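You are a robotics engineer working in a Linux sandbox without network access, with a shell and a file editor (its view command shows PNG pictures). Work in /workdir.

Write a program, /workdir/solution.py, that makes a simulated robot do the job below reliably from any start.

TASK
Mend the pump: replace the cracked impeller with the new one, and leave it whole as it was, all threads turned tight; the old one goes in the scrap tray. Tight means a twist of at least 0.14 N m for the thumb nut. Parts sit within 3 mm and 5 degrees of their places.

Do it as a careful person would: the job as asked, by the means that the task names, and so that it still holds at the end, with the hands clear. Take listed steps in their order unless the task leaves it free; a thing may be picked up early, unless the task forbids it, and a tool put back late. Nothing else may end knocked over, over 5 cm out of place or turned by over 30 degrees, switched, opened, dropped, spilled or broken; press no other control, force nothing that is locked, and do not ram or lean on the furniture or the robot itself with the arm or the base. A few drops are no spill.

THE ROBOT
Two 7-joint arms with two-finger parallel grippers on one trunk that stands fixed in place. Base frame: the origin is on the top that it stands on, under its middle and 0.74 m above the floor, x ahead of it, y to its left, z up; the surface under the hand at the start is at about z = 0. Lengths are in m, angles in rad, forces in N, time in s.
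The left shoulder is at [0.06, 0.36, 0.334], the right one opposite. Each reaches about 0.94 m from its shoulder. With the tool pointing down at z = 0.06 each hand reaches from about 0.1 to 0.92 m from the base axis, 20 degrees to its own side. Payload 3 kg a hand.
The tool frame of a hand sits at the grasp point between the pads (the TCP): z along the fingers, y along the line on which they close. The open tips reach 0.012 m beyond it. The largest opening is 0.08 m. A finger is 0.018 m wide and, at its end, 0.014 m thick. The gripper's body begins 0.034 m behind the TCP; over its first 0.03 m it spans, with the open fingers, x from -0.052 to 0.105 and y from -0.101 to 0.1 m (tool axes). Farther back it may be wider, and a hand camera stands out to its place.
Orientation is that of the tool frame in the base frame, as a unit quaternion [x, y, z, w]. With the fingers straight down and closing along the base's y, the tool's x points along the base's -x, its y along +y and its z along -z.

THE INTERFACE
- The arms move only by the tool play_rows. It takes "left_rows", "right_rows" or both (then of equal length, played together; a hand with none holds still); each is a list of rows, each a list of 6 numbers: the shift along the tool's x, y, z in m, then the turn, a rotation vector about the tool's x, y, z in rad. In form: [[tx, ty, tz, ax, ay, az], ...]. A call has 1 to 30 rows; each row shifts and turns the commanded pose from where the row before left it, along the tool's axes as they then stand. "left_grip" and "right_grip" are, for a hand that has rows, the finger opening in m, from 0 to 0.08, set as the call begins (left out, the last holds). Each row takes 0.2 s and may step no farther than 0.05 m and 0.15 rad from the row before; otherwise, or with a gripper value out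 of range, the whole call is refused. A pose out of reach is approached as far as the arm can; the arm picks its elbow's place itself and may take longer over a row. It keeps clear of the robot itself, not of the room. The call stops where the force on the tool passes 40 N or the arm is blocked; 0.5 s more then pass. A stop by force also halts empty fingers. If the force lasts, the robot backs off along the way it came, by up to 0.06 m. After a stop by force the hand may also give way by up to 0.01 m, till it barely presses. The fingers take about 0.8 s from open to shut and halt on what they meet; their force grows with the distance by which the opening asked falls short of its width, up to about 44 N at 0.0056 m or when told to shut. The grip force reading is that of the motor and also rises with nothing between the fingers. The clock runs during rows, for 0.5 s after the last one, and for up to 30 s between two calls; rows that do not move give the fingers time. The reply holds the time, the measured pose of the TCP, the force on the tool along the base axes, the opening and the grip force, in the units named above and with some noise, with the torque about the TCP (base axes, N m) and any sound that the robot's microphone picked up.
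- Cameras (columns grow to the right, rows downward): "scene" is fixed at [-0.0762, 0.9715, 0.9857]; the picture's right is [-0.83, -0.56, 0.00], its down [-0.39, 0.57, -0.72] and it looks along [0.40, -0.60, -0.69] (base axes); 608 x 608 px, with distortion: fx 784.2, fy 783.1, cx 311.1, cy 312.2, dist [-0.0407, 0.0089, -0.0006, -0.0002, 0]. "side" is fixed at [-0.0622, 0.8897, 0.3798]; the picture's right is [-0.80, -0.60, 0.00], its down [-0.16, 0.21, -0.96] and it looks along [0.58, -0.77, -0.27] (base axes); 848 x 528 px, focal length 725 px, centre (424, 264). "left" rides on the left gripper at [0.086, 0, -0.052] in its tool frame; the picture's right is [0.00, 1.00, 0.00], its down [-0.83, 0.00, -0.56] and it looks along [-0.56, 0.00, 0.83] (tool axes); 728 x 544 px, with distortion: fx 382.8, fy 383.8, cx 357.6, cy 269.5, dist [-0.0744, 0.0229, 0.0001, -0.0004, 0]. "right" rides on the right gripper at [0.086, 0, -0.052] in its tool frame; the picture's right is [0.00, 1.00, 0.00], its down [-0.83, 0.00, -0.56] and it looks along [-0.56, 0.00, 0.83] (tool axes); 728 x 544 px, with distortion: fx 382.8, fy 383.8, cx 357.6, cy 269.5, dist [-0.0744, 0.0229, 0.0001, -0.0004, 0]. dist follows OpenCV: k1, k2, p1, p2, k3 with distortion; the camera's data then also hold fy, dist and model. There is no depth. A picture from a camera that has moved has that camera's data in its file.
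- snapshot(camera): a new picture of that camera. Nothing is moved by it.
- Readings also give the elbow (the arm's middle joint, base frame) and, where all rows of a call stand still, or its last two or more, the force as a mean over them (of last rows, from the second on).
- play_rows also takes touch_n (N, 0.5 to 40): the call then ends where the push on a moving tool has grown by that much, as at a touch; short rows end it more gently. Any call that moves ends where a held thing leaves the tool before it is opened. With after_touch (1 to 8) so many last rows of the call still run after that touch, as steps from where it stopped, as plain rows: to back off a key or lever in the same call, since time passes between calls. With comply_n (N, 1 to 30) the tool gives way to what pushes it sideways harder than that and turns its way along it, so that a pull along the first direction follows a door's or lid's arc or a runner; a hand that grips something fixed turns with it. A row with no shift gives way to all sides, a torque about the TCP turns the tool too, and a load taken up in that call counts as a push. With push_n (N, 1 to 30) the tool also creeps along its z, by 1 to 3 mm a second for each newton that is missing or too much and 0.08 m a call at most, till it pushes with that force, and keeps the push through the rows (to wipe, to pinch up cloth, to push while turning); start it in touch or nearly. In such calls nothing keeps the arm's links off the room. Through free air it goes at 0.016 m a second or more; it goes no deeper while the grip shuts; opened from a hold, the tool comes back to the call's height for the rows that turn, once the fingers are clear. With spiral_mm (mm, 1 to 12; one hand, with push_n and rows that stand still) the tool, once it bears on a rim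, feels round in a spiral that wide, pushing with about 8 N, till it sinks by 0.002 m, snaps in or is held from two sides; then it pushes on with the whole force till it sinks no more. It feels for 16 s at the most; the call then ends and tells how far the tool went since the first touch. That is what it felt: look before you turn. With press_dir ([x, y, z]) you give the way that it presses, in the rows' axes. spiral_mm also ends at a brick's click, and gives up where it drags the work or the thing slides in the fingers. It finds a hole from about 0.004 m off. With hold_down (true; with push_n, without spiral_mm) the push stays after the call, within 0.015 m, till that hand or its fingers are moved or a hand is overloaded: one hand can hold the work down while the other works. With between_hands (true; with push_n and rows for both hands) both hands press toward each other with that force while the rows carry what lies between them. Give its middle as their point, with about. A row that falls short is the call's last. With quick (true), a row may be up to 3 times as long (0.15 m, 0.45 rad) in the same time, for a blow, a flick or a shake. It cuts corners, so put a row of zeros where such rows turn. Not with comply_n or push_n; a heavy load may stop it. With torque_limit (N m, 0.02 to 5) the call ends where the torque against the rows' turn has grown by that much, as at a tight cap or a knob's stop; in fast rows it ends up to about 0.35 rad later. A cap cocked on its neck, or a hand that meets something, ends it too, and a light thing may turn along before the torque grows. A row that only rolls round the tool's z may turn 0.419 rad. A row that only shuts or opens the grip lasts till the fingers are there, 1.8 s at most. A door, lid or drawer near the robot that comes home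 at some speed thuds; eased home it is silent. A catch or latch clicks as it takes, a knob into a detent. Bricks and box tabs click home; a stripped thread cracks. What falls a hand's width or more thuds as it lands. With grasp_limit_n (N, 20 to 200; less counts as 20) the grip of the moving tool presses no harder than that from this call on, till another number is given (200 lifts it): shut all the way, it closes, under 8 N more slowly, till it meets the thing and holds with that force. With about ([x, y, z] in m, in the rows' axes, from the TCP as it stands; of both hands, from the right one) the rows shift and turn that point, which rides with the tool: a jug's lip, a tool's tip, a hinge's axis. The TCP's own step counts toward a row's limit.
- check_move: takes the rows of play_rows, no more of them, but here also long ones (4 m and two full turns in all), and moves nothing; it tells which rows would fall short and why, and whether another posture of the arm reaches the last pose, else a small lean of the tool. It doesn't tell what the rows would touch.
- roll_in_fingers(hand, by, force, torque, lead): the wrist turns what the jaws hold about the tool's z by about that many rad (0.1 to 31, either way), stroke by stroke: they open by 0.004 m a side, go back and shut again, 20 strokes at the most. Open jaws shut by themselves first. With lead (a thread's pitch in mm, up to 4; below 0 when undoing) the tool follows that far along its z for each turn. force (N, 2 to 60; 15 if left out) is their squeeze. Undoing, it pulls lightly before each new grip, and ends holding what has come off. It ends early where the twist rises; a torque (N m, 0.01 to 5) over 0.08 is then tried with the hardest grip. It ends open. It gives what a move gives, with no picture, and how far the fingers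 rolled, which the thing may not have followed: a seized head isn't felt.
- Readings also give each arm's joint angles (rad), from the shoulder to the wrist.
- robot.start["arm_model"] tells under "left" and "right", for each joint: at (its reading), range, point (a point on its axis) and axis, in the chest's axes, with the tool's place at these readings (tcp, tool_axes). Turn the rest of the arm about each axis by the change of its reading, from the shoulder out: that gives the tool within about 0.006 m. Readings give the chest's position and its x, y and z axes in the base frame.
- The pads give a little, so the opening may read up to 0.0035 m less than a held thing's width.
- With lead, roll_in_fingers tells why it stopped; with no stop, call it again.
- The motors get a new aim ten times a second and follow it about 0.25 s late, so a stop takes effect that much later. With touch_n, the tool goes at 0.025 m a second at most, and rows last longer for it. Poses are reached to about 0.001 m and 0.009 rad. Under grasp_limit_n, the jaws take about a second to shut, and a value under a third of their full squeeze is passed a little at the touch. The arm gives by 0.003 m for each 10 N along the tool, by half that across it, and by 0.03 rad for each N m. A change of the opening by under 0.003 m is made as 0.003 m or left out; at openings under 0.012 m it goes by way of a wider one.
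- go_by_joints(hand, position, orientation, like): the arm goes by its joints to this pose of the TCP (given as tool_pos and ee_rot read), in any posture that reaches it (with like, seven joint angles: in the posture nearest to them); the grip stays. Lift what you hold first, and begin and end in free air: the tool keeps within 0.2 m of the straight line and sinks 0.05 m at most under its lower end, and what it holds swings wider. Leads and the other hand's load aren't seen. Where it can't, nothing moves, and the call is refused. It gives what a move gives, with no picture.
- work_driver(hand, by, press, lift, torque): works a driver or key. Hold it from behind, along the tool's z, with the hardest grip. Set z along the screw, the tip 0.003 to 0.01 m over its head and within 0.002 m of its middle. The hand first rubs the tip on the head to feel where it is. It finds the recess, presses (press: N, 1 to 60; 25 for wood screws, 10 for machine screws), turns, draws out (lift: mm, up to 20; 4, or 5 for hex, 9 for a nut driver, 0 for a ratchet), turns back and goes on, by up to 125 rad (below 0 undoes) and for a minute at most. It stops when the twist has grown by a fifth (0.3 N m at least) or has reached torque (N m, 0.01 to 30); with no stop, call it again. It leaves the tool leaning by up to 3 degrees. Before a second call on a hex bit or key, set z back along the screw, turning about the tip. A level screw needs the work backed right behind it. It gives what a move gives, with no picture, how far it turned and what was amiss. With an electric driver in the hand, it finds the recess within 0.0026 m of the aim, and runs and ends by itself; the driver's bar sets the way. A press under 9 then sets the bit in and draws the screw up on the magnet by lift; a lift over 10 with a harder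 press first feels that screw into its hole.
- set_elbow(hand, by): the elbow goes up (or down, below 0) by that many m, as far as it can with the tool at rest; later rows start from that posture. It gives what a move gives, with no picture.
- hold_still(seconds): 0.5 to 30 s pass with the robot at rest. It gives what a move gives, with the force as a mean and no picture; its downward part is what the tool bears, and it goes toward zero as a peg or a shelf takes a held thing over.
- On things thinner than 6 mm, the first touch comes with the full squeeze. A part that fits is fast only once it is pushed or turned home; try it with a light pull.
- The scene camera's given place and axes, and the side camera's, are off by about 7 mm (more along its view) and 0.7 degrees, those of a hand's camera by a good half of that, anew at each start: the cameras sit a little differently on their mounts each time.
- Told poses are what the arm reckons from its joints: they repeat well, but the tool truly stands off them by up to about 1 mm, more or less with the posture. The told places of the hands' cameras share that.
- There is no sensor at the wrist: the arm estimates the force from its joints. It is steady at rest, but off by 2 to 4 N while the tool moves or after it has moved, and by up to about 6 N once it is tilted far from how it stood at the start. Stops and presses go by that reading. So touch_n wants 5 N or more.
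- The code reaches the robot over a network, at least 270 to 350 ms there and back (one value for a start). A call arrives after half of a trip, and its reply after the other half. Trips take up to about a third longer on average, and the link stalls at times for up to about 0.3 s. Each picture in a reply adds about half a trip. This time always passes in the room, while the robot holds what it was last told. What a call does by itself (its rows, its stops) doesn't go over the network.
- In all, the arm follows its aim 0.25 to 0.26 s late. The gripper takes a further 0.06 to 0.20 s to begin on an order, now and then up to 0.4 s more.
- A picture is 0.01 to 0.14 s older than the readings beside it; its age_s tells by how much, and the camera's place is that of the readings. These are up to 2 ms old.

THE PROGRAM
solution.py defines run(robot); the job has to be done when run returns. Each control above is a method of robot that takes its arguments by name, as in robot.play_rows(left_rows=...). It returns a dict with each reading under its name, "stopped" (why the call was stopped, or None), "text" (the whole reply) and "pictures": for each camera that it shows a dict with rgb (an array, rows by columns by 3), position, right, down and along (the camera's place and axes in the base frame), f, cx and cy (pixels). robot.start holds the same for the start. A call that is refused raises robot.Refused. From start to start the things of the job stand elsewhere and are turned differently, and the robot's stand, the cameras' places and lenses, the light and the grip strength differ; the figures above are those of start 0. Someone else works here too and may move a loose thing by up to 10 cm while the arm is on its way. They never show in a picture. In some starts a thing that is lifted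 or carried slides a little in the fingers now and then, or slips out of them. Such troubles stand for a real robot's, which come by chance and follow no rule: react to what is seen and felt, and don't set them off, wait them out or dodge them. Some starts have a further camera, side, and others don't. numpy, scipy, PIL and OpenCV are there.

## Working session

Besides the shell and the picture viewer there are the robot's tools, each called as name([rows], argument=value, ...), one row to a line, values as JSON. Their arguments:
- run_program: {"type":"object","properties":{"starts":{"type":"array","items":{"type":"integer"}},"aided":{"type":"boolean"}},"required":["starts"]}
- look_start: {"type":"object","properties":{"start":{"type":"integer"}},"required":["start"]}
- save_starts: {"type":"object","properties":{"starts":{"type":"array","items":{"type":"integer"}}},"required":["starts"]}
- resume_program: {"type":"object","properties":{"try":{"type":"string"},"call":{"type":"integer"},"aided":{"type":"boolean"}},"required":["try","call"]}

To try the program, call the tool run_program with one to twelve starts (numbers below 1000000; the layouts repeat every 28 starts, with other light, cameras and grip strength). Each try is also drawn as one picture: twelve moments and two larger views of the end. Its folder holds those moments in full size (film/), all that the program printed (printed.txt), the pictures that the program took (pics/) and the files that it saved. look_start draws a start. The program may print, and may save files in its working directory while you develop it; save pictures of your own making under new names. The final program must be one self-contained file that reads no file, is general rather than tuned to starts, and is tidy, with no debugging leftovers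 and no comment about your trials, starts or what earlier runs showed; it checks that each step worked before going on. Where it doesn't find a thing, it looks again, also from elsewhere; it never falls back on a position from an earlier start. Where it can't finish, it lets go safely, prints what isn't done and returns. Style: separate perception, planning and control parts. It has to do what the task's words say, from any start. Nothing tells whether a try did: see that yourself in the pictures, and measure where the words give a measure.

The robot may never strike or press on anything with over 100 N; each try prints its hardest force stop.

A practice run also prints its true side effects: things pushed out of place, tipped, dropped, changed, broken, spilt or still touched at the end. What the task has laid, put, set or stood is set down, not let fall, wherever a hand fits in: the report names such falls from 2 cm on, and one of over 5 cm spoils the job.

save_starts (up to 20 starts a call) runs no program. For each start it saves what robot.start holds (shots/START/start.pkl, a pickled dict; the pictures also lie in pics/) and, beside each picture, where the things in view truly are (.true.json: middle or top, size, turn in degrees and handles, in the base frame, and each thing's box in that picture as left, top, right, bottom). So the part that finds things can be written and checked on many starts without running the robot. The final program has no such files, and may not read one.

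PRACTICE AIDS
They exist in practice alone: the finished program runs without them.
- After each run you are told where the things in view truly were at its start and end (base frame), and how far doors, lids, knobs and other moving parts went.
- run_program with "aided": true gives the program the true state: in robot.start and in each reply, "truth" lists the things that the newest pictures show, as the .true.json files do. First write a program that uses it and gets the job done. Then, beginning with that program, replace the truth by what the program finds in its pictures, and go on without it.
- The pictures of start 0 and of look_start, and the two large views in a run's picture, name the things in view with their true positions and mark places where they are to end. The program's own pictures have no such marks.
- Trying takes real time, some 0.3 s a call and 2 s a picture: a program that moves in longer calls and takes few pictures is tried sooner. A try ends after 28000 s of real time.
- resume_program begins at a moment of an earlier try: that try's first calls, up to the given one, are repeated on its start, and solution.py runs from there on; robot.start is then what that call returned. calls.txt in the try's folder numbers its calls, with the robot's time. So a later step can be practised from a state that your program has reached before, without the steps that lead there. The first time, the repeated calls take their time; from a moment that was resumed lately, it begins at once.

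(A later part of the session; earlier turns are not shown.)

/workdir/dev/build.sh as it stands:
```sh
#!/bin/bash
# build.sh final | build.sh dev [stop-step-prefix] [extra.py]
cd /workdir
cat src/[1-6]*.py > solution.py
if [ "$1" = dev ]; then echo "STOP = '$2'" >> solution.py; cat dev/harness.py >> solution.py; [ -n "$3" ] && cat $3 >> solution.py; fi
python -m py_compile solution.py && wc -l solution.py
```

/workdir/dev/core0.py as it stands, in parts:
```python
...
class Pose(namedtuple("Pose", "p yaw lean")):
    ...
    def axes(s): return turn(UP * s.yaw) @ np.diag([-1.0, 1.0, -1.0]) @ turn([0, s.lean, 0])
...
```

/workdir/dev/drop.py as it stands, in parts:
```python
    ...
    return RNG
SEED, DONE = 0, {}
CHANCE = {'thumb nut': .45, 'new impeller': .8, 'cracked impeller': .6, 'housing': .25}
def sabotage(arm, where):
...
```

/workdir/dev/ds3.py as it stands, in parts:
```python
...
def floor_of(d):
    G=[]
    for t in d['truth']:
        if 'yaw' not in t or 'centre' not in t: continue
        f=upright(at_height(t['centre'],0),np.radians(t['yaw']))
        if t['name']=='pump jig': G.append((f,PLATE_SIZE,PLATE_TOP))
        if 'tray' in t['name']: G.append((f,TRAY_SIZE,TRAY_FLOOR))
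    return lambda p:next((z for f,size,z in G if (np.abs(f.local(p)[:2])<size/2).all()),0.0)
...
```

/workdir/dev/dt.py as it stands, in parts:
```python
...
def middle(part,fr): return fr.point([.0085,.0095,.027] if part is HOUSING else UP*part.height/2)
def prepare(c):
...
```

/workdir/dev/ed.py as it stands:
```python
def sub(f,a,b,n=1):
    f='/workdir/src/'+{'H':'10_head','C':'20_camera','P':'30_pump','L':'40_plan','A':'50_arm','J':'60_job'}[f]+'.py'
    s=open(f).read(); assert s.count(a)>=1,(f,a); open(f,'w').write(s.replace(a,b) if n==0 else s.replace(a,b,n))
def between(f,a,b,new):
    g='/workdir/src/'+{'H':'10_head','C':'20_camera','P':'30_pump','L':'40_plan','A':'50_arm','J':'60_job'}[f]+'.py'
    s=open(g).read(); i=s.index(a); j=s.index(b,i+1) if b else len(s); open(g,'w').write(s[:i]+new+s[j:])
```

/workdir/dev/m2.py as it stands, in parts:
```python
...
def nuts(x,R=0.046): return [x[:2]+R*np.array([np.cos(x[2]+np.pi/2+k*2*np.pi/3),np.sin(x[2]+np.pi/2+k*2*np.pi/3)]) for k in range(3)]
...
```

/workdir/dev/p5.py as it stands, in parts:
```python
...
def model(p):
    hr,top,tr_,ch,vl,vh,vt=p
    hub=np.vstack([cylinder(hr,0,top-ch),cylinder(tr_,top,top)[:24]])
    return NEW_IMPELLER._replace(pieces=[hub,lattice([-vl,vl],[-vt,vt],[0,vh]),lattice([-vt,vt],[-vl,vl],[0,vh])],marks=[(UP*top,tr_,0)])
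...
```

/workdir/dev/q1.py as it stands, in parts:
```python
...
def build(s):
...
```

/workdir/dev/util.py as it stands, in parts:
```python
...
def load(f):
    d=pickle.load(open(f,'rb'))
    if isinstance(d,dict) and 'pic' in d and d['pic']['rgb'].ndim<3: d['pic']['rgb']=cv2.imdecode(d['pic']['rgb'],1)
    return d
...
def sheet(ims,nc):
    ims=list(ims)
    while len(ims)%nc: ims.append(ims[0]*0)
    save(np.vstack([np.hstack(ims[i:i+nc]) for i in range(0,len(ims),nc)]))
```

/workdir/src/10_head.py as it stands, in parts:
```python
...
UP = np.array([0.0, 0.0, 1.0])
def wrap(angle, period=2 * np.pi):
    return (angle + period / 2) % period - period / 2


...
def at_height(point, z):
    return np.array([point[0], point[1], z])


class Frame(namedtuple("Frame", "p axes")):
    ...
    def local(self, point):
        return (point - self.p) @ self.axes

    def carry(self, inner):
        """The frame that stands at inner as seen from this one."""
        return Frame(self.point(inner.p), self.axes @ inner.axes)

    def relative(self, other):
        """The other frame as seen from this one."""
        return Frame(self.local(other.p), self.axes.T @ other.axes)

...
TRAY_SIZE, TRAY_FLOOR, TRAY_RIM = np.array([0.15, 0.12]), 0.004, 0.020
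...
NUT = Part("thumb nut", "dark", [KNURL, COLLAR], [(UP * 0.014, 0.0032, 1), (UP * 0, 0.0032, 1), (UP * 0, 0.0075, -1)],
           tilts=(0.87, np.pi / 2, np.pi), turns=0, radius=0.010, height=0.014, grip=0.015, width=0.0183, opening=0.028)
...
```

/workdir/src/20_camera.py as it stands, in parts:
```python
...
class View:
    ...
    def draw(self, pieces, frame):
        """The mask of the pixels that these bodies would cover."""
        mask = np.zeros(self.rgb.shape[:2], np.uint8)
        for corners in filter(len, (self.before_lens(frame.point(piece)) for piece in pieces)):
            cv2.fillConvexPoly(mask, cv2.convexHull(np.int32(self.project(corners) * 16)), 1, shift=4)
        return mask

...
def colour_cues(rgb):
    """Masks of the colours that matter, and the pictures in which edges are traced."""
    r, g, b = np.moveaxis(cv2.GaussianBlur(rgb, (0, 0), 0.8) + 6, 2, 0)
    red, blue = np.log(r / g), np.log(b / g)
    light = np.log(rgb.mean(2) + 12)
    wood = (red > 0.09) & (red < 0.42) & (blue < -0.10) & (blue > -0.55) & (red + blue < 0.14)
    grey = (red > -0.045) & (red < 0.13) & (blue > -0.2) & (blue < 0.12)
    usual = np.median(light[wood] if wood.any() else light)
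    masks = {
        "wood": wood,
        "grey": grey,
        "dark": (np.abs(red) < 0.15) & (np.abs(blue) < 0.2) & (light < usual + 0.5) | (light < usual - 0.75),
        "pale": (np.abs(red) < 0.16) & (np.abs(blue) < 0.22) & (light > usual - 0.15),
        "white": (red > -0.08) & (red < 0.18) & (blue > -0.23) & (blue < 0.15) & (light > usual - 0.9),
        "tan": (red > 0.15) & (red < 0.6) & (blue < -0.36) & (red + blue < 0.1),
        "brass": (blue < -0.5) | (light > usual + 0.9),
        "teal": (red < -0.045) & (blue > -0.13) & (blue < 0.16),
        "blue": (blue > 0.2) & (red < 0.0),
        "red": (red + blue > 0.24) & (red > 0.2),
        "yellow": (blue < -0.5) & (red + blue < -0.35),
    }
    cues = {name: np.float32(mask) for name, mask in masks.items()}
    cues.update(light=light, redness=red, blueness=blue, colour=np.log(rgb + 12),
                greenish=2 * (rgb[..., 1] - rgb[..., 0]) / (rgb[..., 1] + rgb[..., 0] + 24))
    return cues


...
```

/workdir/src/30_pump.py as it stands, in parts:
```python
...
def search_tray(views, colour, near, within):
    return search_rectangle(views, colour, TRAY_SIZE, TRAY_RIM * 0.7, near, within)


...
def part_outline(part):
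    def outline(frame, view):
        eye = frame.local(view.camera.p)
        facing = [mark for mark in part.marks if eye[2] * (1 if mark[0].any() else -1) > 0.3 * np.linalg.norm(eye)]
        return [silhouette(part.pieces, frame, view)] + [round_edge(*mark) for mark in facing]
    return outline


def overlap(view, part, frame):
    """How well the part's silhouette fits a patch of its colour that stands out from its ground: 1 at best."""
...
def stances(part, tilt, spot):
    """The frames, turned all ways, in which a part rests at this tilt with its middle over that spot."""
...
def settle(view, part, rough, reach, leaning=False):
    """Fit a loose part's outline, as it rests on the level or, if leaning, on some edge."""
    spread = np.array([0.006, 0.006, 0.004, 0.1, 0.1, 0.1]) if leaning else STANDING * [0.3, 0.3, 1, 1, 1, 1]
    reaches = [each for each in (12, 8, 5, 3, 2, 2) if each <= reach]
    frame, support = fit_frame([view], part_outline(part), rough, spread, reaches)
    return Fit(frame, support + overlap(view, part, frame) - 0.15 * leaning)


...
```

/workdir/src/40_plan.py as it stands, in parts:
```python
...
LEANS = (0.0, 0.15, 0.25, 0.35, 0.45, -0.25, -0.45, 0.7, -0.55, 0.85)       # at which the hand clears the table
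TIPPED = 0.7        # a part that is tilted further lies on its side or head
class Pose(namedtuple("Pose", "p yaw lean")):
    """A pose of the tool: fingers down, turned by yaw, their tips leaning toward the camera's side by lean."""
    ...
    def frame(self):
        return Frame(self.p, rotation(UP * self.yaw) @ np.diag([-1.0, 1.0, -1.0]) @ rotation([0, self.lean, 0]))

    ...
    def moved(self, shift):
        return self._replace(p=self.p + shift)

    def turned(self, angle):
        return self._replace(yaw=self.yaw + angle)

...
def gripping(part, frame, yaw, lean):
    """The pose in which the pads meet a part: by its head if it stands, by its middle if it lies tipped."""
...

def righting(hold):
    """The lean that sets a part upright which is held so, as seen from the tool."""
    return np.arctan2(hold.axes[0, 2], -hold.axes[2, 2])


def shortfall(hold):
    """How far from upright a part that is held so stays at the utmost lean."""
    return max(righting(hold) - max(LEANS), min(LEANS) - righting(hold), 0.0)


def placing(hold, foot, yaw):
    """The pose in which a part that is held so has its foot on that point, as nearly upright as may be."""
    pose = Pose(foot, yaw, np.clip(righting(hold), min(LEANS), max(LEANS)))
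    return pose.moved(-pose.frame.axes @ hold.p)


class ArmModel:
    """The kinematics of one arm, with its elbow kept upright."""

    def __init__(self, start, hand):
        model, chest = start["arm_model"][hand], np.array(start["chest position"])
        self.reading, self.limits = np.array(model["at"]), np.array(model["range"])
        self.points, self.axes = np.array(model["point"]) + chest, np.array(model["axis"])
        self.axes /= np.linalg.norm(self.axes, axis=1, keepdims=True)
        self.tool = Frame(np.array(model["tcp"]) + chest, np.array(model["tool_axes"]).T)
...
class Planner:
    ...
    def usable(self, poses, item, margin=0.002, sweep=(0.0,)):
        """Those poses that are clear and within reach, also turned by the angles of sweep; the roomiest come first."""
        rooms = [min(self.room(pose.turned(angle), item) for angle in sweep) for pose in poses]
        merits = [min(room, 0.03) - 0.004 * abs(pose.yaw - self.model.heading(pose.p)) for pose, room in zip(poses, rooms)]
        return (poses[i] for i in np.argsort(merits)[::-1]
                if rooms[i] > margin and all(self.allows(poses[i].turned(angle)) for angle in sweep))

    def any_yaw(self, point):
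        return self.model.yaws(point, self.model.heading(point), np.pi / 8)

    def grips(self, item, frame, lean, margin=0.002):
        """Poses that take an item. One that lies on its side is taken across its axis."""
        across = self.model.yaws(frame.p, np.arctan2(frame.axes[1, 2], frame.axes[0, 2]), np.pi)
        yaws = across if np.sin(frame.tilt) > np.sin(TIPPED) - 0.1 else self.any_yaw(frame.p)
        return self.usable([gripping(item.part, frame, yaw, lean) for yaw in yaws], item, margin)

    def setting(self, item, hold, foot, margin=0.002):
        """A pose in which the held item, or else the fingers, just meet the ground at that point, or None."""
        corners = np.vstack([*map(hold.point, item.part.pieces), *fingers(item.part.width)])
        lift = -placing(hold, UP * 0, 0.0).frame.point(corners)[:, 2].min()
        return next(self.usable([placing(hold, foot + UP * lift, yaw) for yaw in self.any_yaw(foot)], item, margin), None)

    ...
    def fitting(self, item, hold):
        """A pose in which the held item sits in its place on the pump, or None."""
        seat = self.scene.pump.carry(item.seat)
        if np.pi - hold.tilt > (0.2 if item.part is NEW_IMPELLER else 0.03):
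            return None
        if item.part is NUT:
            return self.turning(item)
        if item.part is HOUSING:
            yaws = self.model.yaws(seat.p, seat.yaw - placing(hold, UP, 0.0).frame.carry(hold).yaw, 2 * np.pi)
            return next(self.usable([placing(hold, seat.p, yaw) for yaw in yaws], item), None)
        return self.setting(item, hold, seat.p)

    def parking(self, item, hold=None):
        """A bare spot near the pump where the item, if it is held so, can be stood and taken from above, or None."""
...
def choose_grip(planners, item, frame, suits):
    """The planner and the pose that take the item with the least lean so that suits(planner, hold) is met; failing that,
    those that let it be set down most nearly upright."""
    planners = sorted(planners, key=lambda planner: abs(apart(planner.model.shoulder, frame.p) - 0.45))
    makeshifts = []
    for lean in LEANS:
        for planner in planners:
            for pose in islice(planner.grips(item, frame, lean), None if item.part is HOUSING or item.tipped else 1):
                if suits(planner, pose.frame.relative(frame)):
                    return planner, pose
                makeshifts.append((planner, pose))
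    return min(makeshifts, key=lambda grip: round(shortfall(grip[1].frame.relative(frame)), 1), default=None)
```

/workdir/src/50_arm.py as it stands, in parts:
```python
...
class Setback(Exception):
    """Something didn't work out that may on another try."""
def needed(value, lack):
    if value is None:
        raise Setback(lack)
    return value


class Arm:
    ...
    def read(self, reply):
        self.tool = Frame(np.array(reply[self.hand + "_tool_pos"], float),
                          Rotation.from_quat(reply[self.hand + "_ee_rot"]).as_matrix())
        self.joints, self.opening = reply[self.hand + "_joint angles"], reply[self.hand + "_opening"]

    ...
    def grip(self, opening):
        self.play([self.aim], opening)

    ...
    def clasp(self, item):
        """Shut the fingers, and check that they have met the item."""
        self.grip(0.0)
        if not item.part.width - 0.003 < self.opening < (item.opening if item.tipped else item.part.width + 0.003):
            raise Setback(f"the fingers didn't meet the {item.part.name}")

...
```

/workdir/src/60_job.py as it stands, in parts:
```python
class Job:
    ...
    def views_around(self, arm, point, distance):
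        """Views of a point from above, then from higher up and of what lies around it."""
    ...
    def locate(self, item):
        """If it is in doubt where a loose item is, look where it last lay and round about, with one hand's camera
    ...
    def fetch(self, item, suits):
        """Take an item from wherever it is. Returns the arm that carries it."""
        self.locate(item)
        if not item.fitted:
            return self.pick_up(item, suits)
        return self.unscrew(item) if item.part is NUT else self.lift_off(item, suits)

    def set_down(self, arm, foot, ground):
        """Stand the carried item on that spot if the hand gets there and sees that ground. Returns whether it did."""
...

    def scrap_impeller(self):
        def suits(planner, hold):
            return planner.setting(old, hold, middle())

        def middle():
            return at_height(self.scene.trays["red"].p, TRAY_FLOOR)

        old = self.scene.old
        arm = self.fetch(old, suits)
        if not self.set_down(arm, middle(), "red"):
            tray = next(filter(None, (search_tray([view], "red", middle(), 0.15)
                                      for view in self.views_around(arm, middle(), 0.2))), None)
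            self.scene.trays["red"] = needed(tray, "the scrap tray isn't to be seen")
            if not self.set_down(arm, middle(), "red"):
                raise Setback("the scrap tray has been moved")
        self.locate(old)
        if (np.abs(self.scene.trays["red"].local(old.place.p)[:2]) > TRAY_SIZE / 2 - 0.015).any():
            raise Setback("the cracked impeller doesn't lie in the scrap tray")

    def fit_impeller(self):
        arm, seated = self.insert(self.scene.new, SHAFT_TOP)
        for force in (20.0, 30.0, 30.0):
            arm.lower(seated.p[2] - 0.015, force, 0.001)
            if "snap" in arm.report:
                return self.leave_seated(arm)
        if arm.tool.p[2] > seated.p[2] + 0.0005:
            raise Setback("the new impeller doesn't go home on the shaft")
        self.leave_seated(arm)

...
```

View /workdir/pics/a.png

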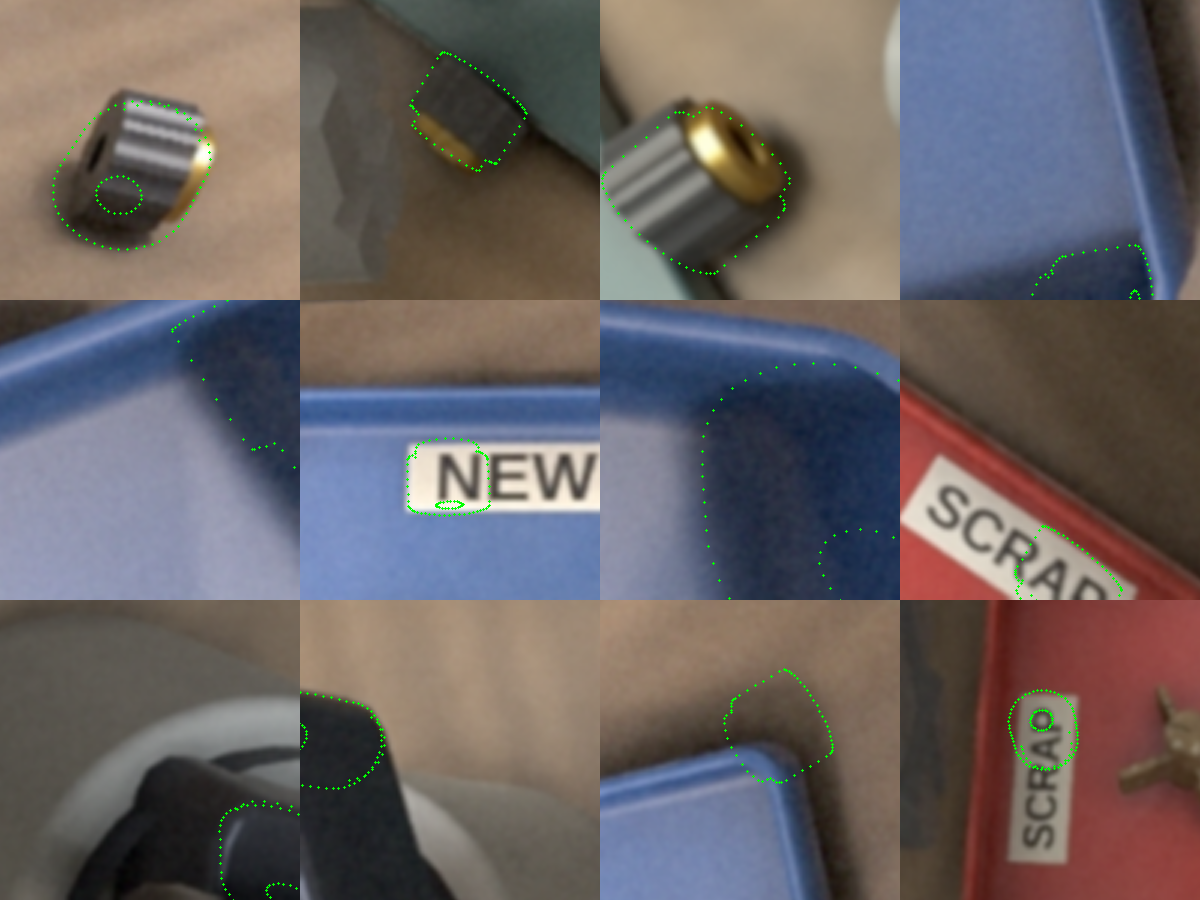

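```bash
cd /workdir; cat > /tmp/a.py <<'E'
exec(open('/workdir/dev/dt.py').read().split("if __name__")[0])
R=pickle.load(open('/tmp/d4.pkl','rb')); ims=[]
for c,dist,o,dt in R:
    if c[1]=='thumb nut' and '29/v0301' in c[0]:
        d,v,part=prepare(c); print(c, floor_of(d)(c[2]))
        F=[settle(v,NUT,f,12) for f in stances(NUT,np.pi/2,at_height(c[2],0))]
        for fr,su in F:
            print(round(np.degrees(np.arctan2(fr.axes[1,2],fr.axes[0,2]))),round(su,2),round(overlap(v,NUT,fr),2),middle(NUT,fr))
        for fr,su in sorted(F,key=lambda f:-(f.support-overlap(v,NUT,f.frame)))[:4]:
            ims+=[draw(v,pts(part_outline(NUT),fr,v),k=3,around=fr.p,half=50)]
sheet(ims,4)
E
python /tmp/a.py
```

```text
('/workdir/runs/030_start29/v0301.pkl', 'thumb nut', array([0.381, 0.064, 0.01 ]), -48.0, 90) 0.0
-46 0.32 0.01 [0.3813 0.0668 0.0096]
-24 0.38 0.07 [0.3789 0.0683 0.0096]
-3 0.44 0.14 [0.3793 0.0669 0.0096]
16 0.79 0.18 [0.3792 0.0666 0.0096]
39 1.35 0.61 [0.3809 0.0638 0.0096]
46 1.52 0.76 [0.3814 0.0629 0.0096]
74 1.16 0.74 [0.3813 0.0657 0.0096]
95 1.22 0.79 [0.3811 0.0657 0.0096]
114 1.33 0.83 [0.3806 0.0657 0.0096]
135 1.15 0.75 [0.3804 0.0658 0.0096]
153 1.1 0.74 [0.3808 0.066  0.0096]
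175 1.27 0.77 [0.3809 0.0667 0.0096]
-166 0.53 -0.04 [0.3806 0.0664 0.0096]
-143 0.58 -0.04 [0.3807 0.0652 0.0096]
-126 0.37 -0.04 [0.3812 0.0658 0.0096]
-106 0.31 -0.03 [0.3815 0.0662 0.0096]
-84 0.27 -0.01 [0.3802 0.0686 0.0096]
-65 0.38 -0.01 [0.3794 0.0685 0.0096]
```

View /workdir/pics/a.png

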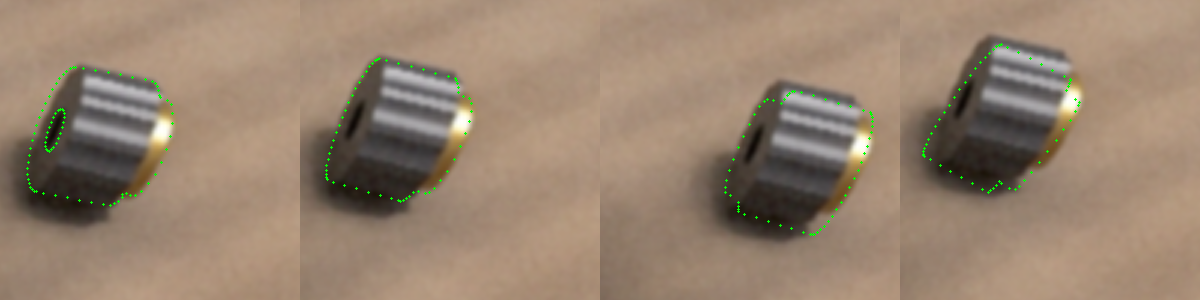

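```bash
cd /workdir; python - <<'E'
exec(open('dev/ed.py').read())
sub('C','''        "dark": (np.abs(red) < 0.15) & (np.abs(blue) < 0.2) & (light < usual + 0.5) | (light < usual - 0.75),''',
'''        "dark": (blue < 0.2) & ((np.abs(red) < 0.15) & (blue > -0.2) & (light < usual + 0.5) | (light < usual - 0.75)),''')
between('L','def righting(','class ArmModel','''def righting(hold):
    """The lean that sets a part upright which is held so, as seen from the tool; none if its axis points at a finger."""
    x, _, z = hold.axes[:, 2]
    return np.arctan2(x, -z) * np.hypot(x, z)


def placing(hold, foot, yaw):
    """The pose in which a part that is held so has its foot on that point, as nearly upright as may be."""
    pose = Pose(foot, yaw, np.clip(righting(hold), min(LEANS), max(LEANS)))
    return pose.moved(-pose.frame.axes @ hold.p)


def placed(hold):
    """The frame in which a part that is held so is set down by a tool that isn't turned."""
    return placing(hold, np.zeros(3), 0.0).frame.carry(hold)


''')
between('L','    def grips(','    def setting(','''    def grips(self, item, frame, lean, margin=0.002):
        """Poses that take an item; for one that lies tipped, some of them close right across its axis."""
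        across = np.arctan2(frame.axes[1, 2], frame.axes[0, 2])
        yaws = self.model.yaws(frame.p, across, np.pi / 8) if frame.tilt > TIPPED else self.any_yaw(frame.p)
        return self.usable([gripping(item.part, frame, yaw, lean) for yaw in yaws], item, margin)

''')
sub('L','seat.yaw - placing(hold, UP, 0.0).frame.carry(hold).yaw','seat.yaw - placed(hold).yaw')
sub('L','round(shortfall(grip[1].frame.relative(frame)), 1)','round(placed(grip[1].frame.relative(frame)).tilt, 1)')
sub('A','''        if not item.part.width - 0.003 < self.opening < (item.opening if item.tipped else item.part.width + 0.003):
''','''        width = item.part.width
        if not (width / 2 < self.opening < item.opening if item.tipped else abs(self.opening - width) < 0.003):
''')
between('J','    def scrap_impeller(','    def fit_impeller(','''    def scrap_impeller(self):
        """Stand the cracked impeller in the scrap tray. If it has fallen in where no hand gets at it, it stays there."""
        def suits(planner, hold):
            return planner.setting(old, hold, middle())

        def middle():
            return at_height(self.scene.trays["red"].p, TRAY_FLOOR)

        def scrapped():
            self.locate(old)
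            return not old.fitted and (np.abs(self.scene.trays["red"].local(old.place.p)[:2]) < TRAY_SIZE / 2).all()

        old = self.scene.old
        if scrapped() and choose_grip([arm.planner for arm in self.arms], old, old.place, suits) is None:
            return
        arm = self.fetch(old, suits)
        if not self.set_down(arm, middle(), "red"):
            tray = next(filter(None, (search_tray([view], "red", middle(), 0.15)
                                      for view in self.views_around(arm, middle(), 0.2))), None)
            self.scene.trays["red"] = needed(tray, "the scrap tray isn't to be seen")
            if not self.set_down(arm, middle(), "red"):
                raise Setback("the scrap tray has been moved")
        if not scrapped():
            raise Setback("the cracked impeller doesn't lie in the scrap tray")

''')
s=open('dev/drop.py').read()
s=s.replace("SEED, DONE = 0, {}","SEED, DONE = 1, {}").replace("CHANCE = {'thumb nut': .45, 'new impeller': .8, 'cracked impeller': .6, 'housing': .25}","CHANCE = {'thumb nut': .6, 'new impeller': .4, 'cracked impeller': .3, 'housing': .4}")
open('dev/drop.py','w').write(s)
E
dev/build.sh dev "" dev/drop.py
cat > /tmp/a.py <<'E'
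exec(open('/workdir/dev/q1.py').read().split("if __name__")[0])
for s,p,tilt,az in ((8,[.361,.277,.004],2.39,1.),(9,[.341,-.027,0],np.pi/2,2.),(15,[.385,.255,.004],np.pi/2,2.5)):
    sc,PL=build(s); it=sc.new if s!=9 else sc.nuts[0]
    it.fitted=False
    it.place=min(stances(it.part,tilt,np.array(p)),key=lambda f:abs(wrap(np.arctan2(f.axes[1,2],f.axes[0,2])-az)))
    t=time.time(); g=choose_grip(PL.values(),it,it.place,lambda pl,h:pl.fitting(it,h))
    print(s,g and (g[1],placed(g[1].frame.relative(it.place)).tilt,g[0].parking(it,g[1].frame.relative(it.place))),time.time()-t)
E
python /tmp/a.py
```

```text
1706 solution.py
8 None 1.2795743942260742
9 (Pose(p=array([ 0.3416, -0.027 ,  0.0185]), yaw=np.float64(3.185225884889651), lean=-0.45), np.float64(1.5325824322907549), array([ 0.376, -0.091,  0.   ])) 3.098606586456299
15 (Pose(p=array([0.3845, 0.2552, 0.0293]), yaw=np.float64(2.748893571891069), lean=0.45), np.float64(0.6802463053726782), array([0.313, 0.149, 0.   ])) 3.765455722808838
```

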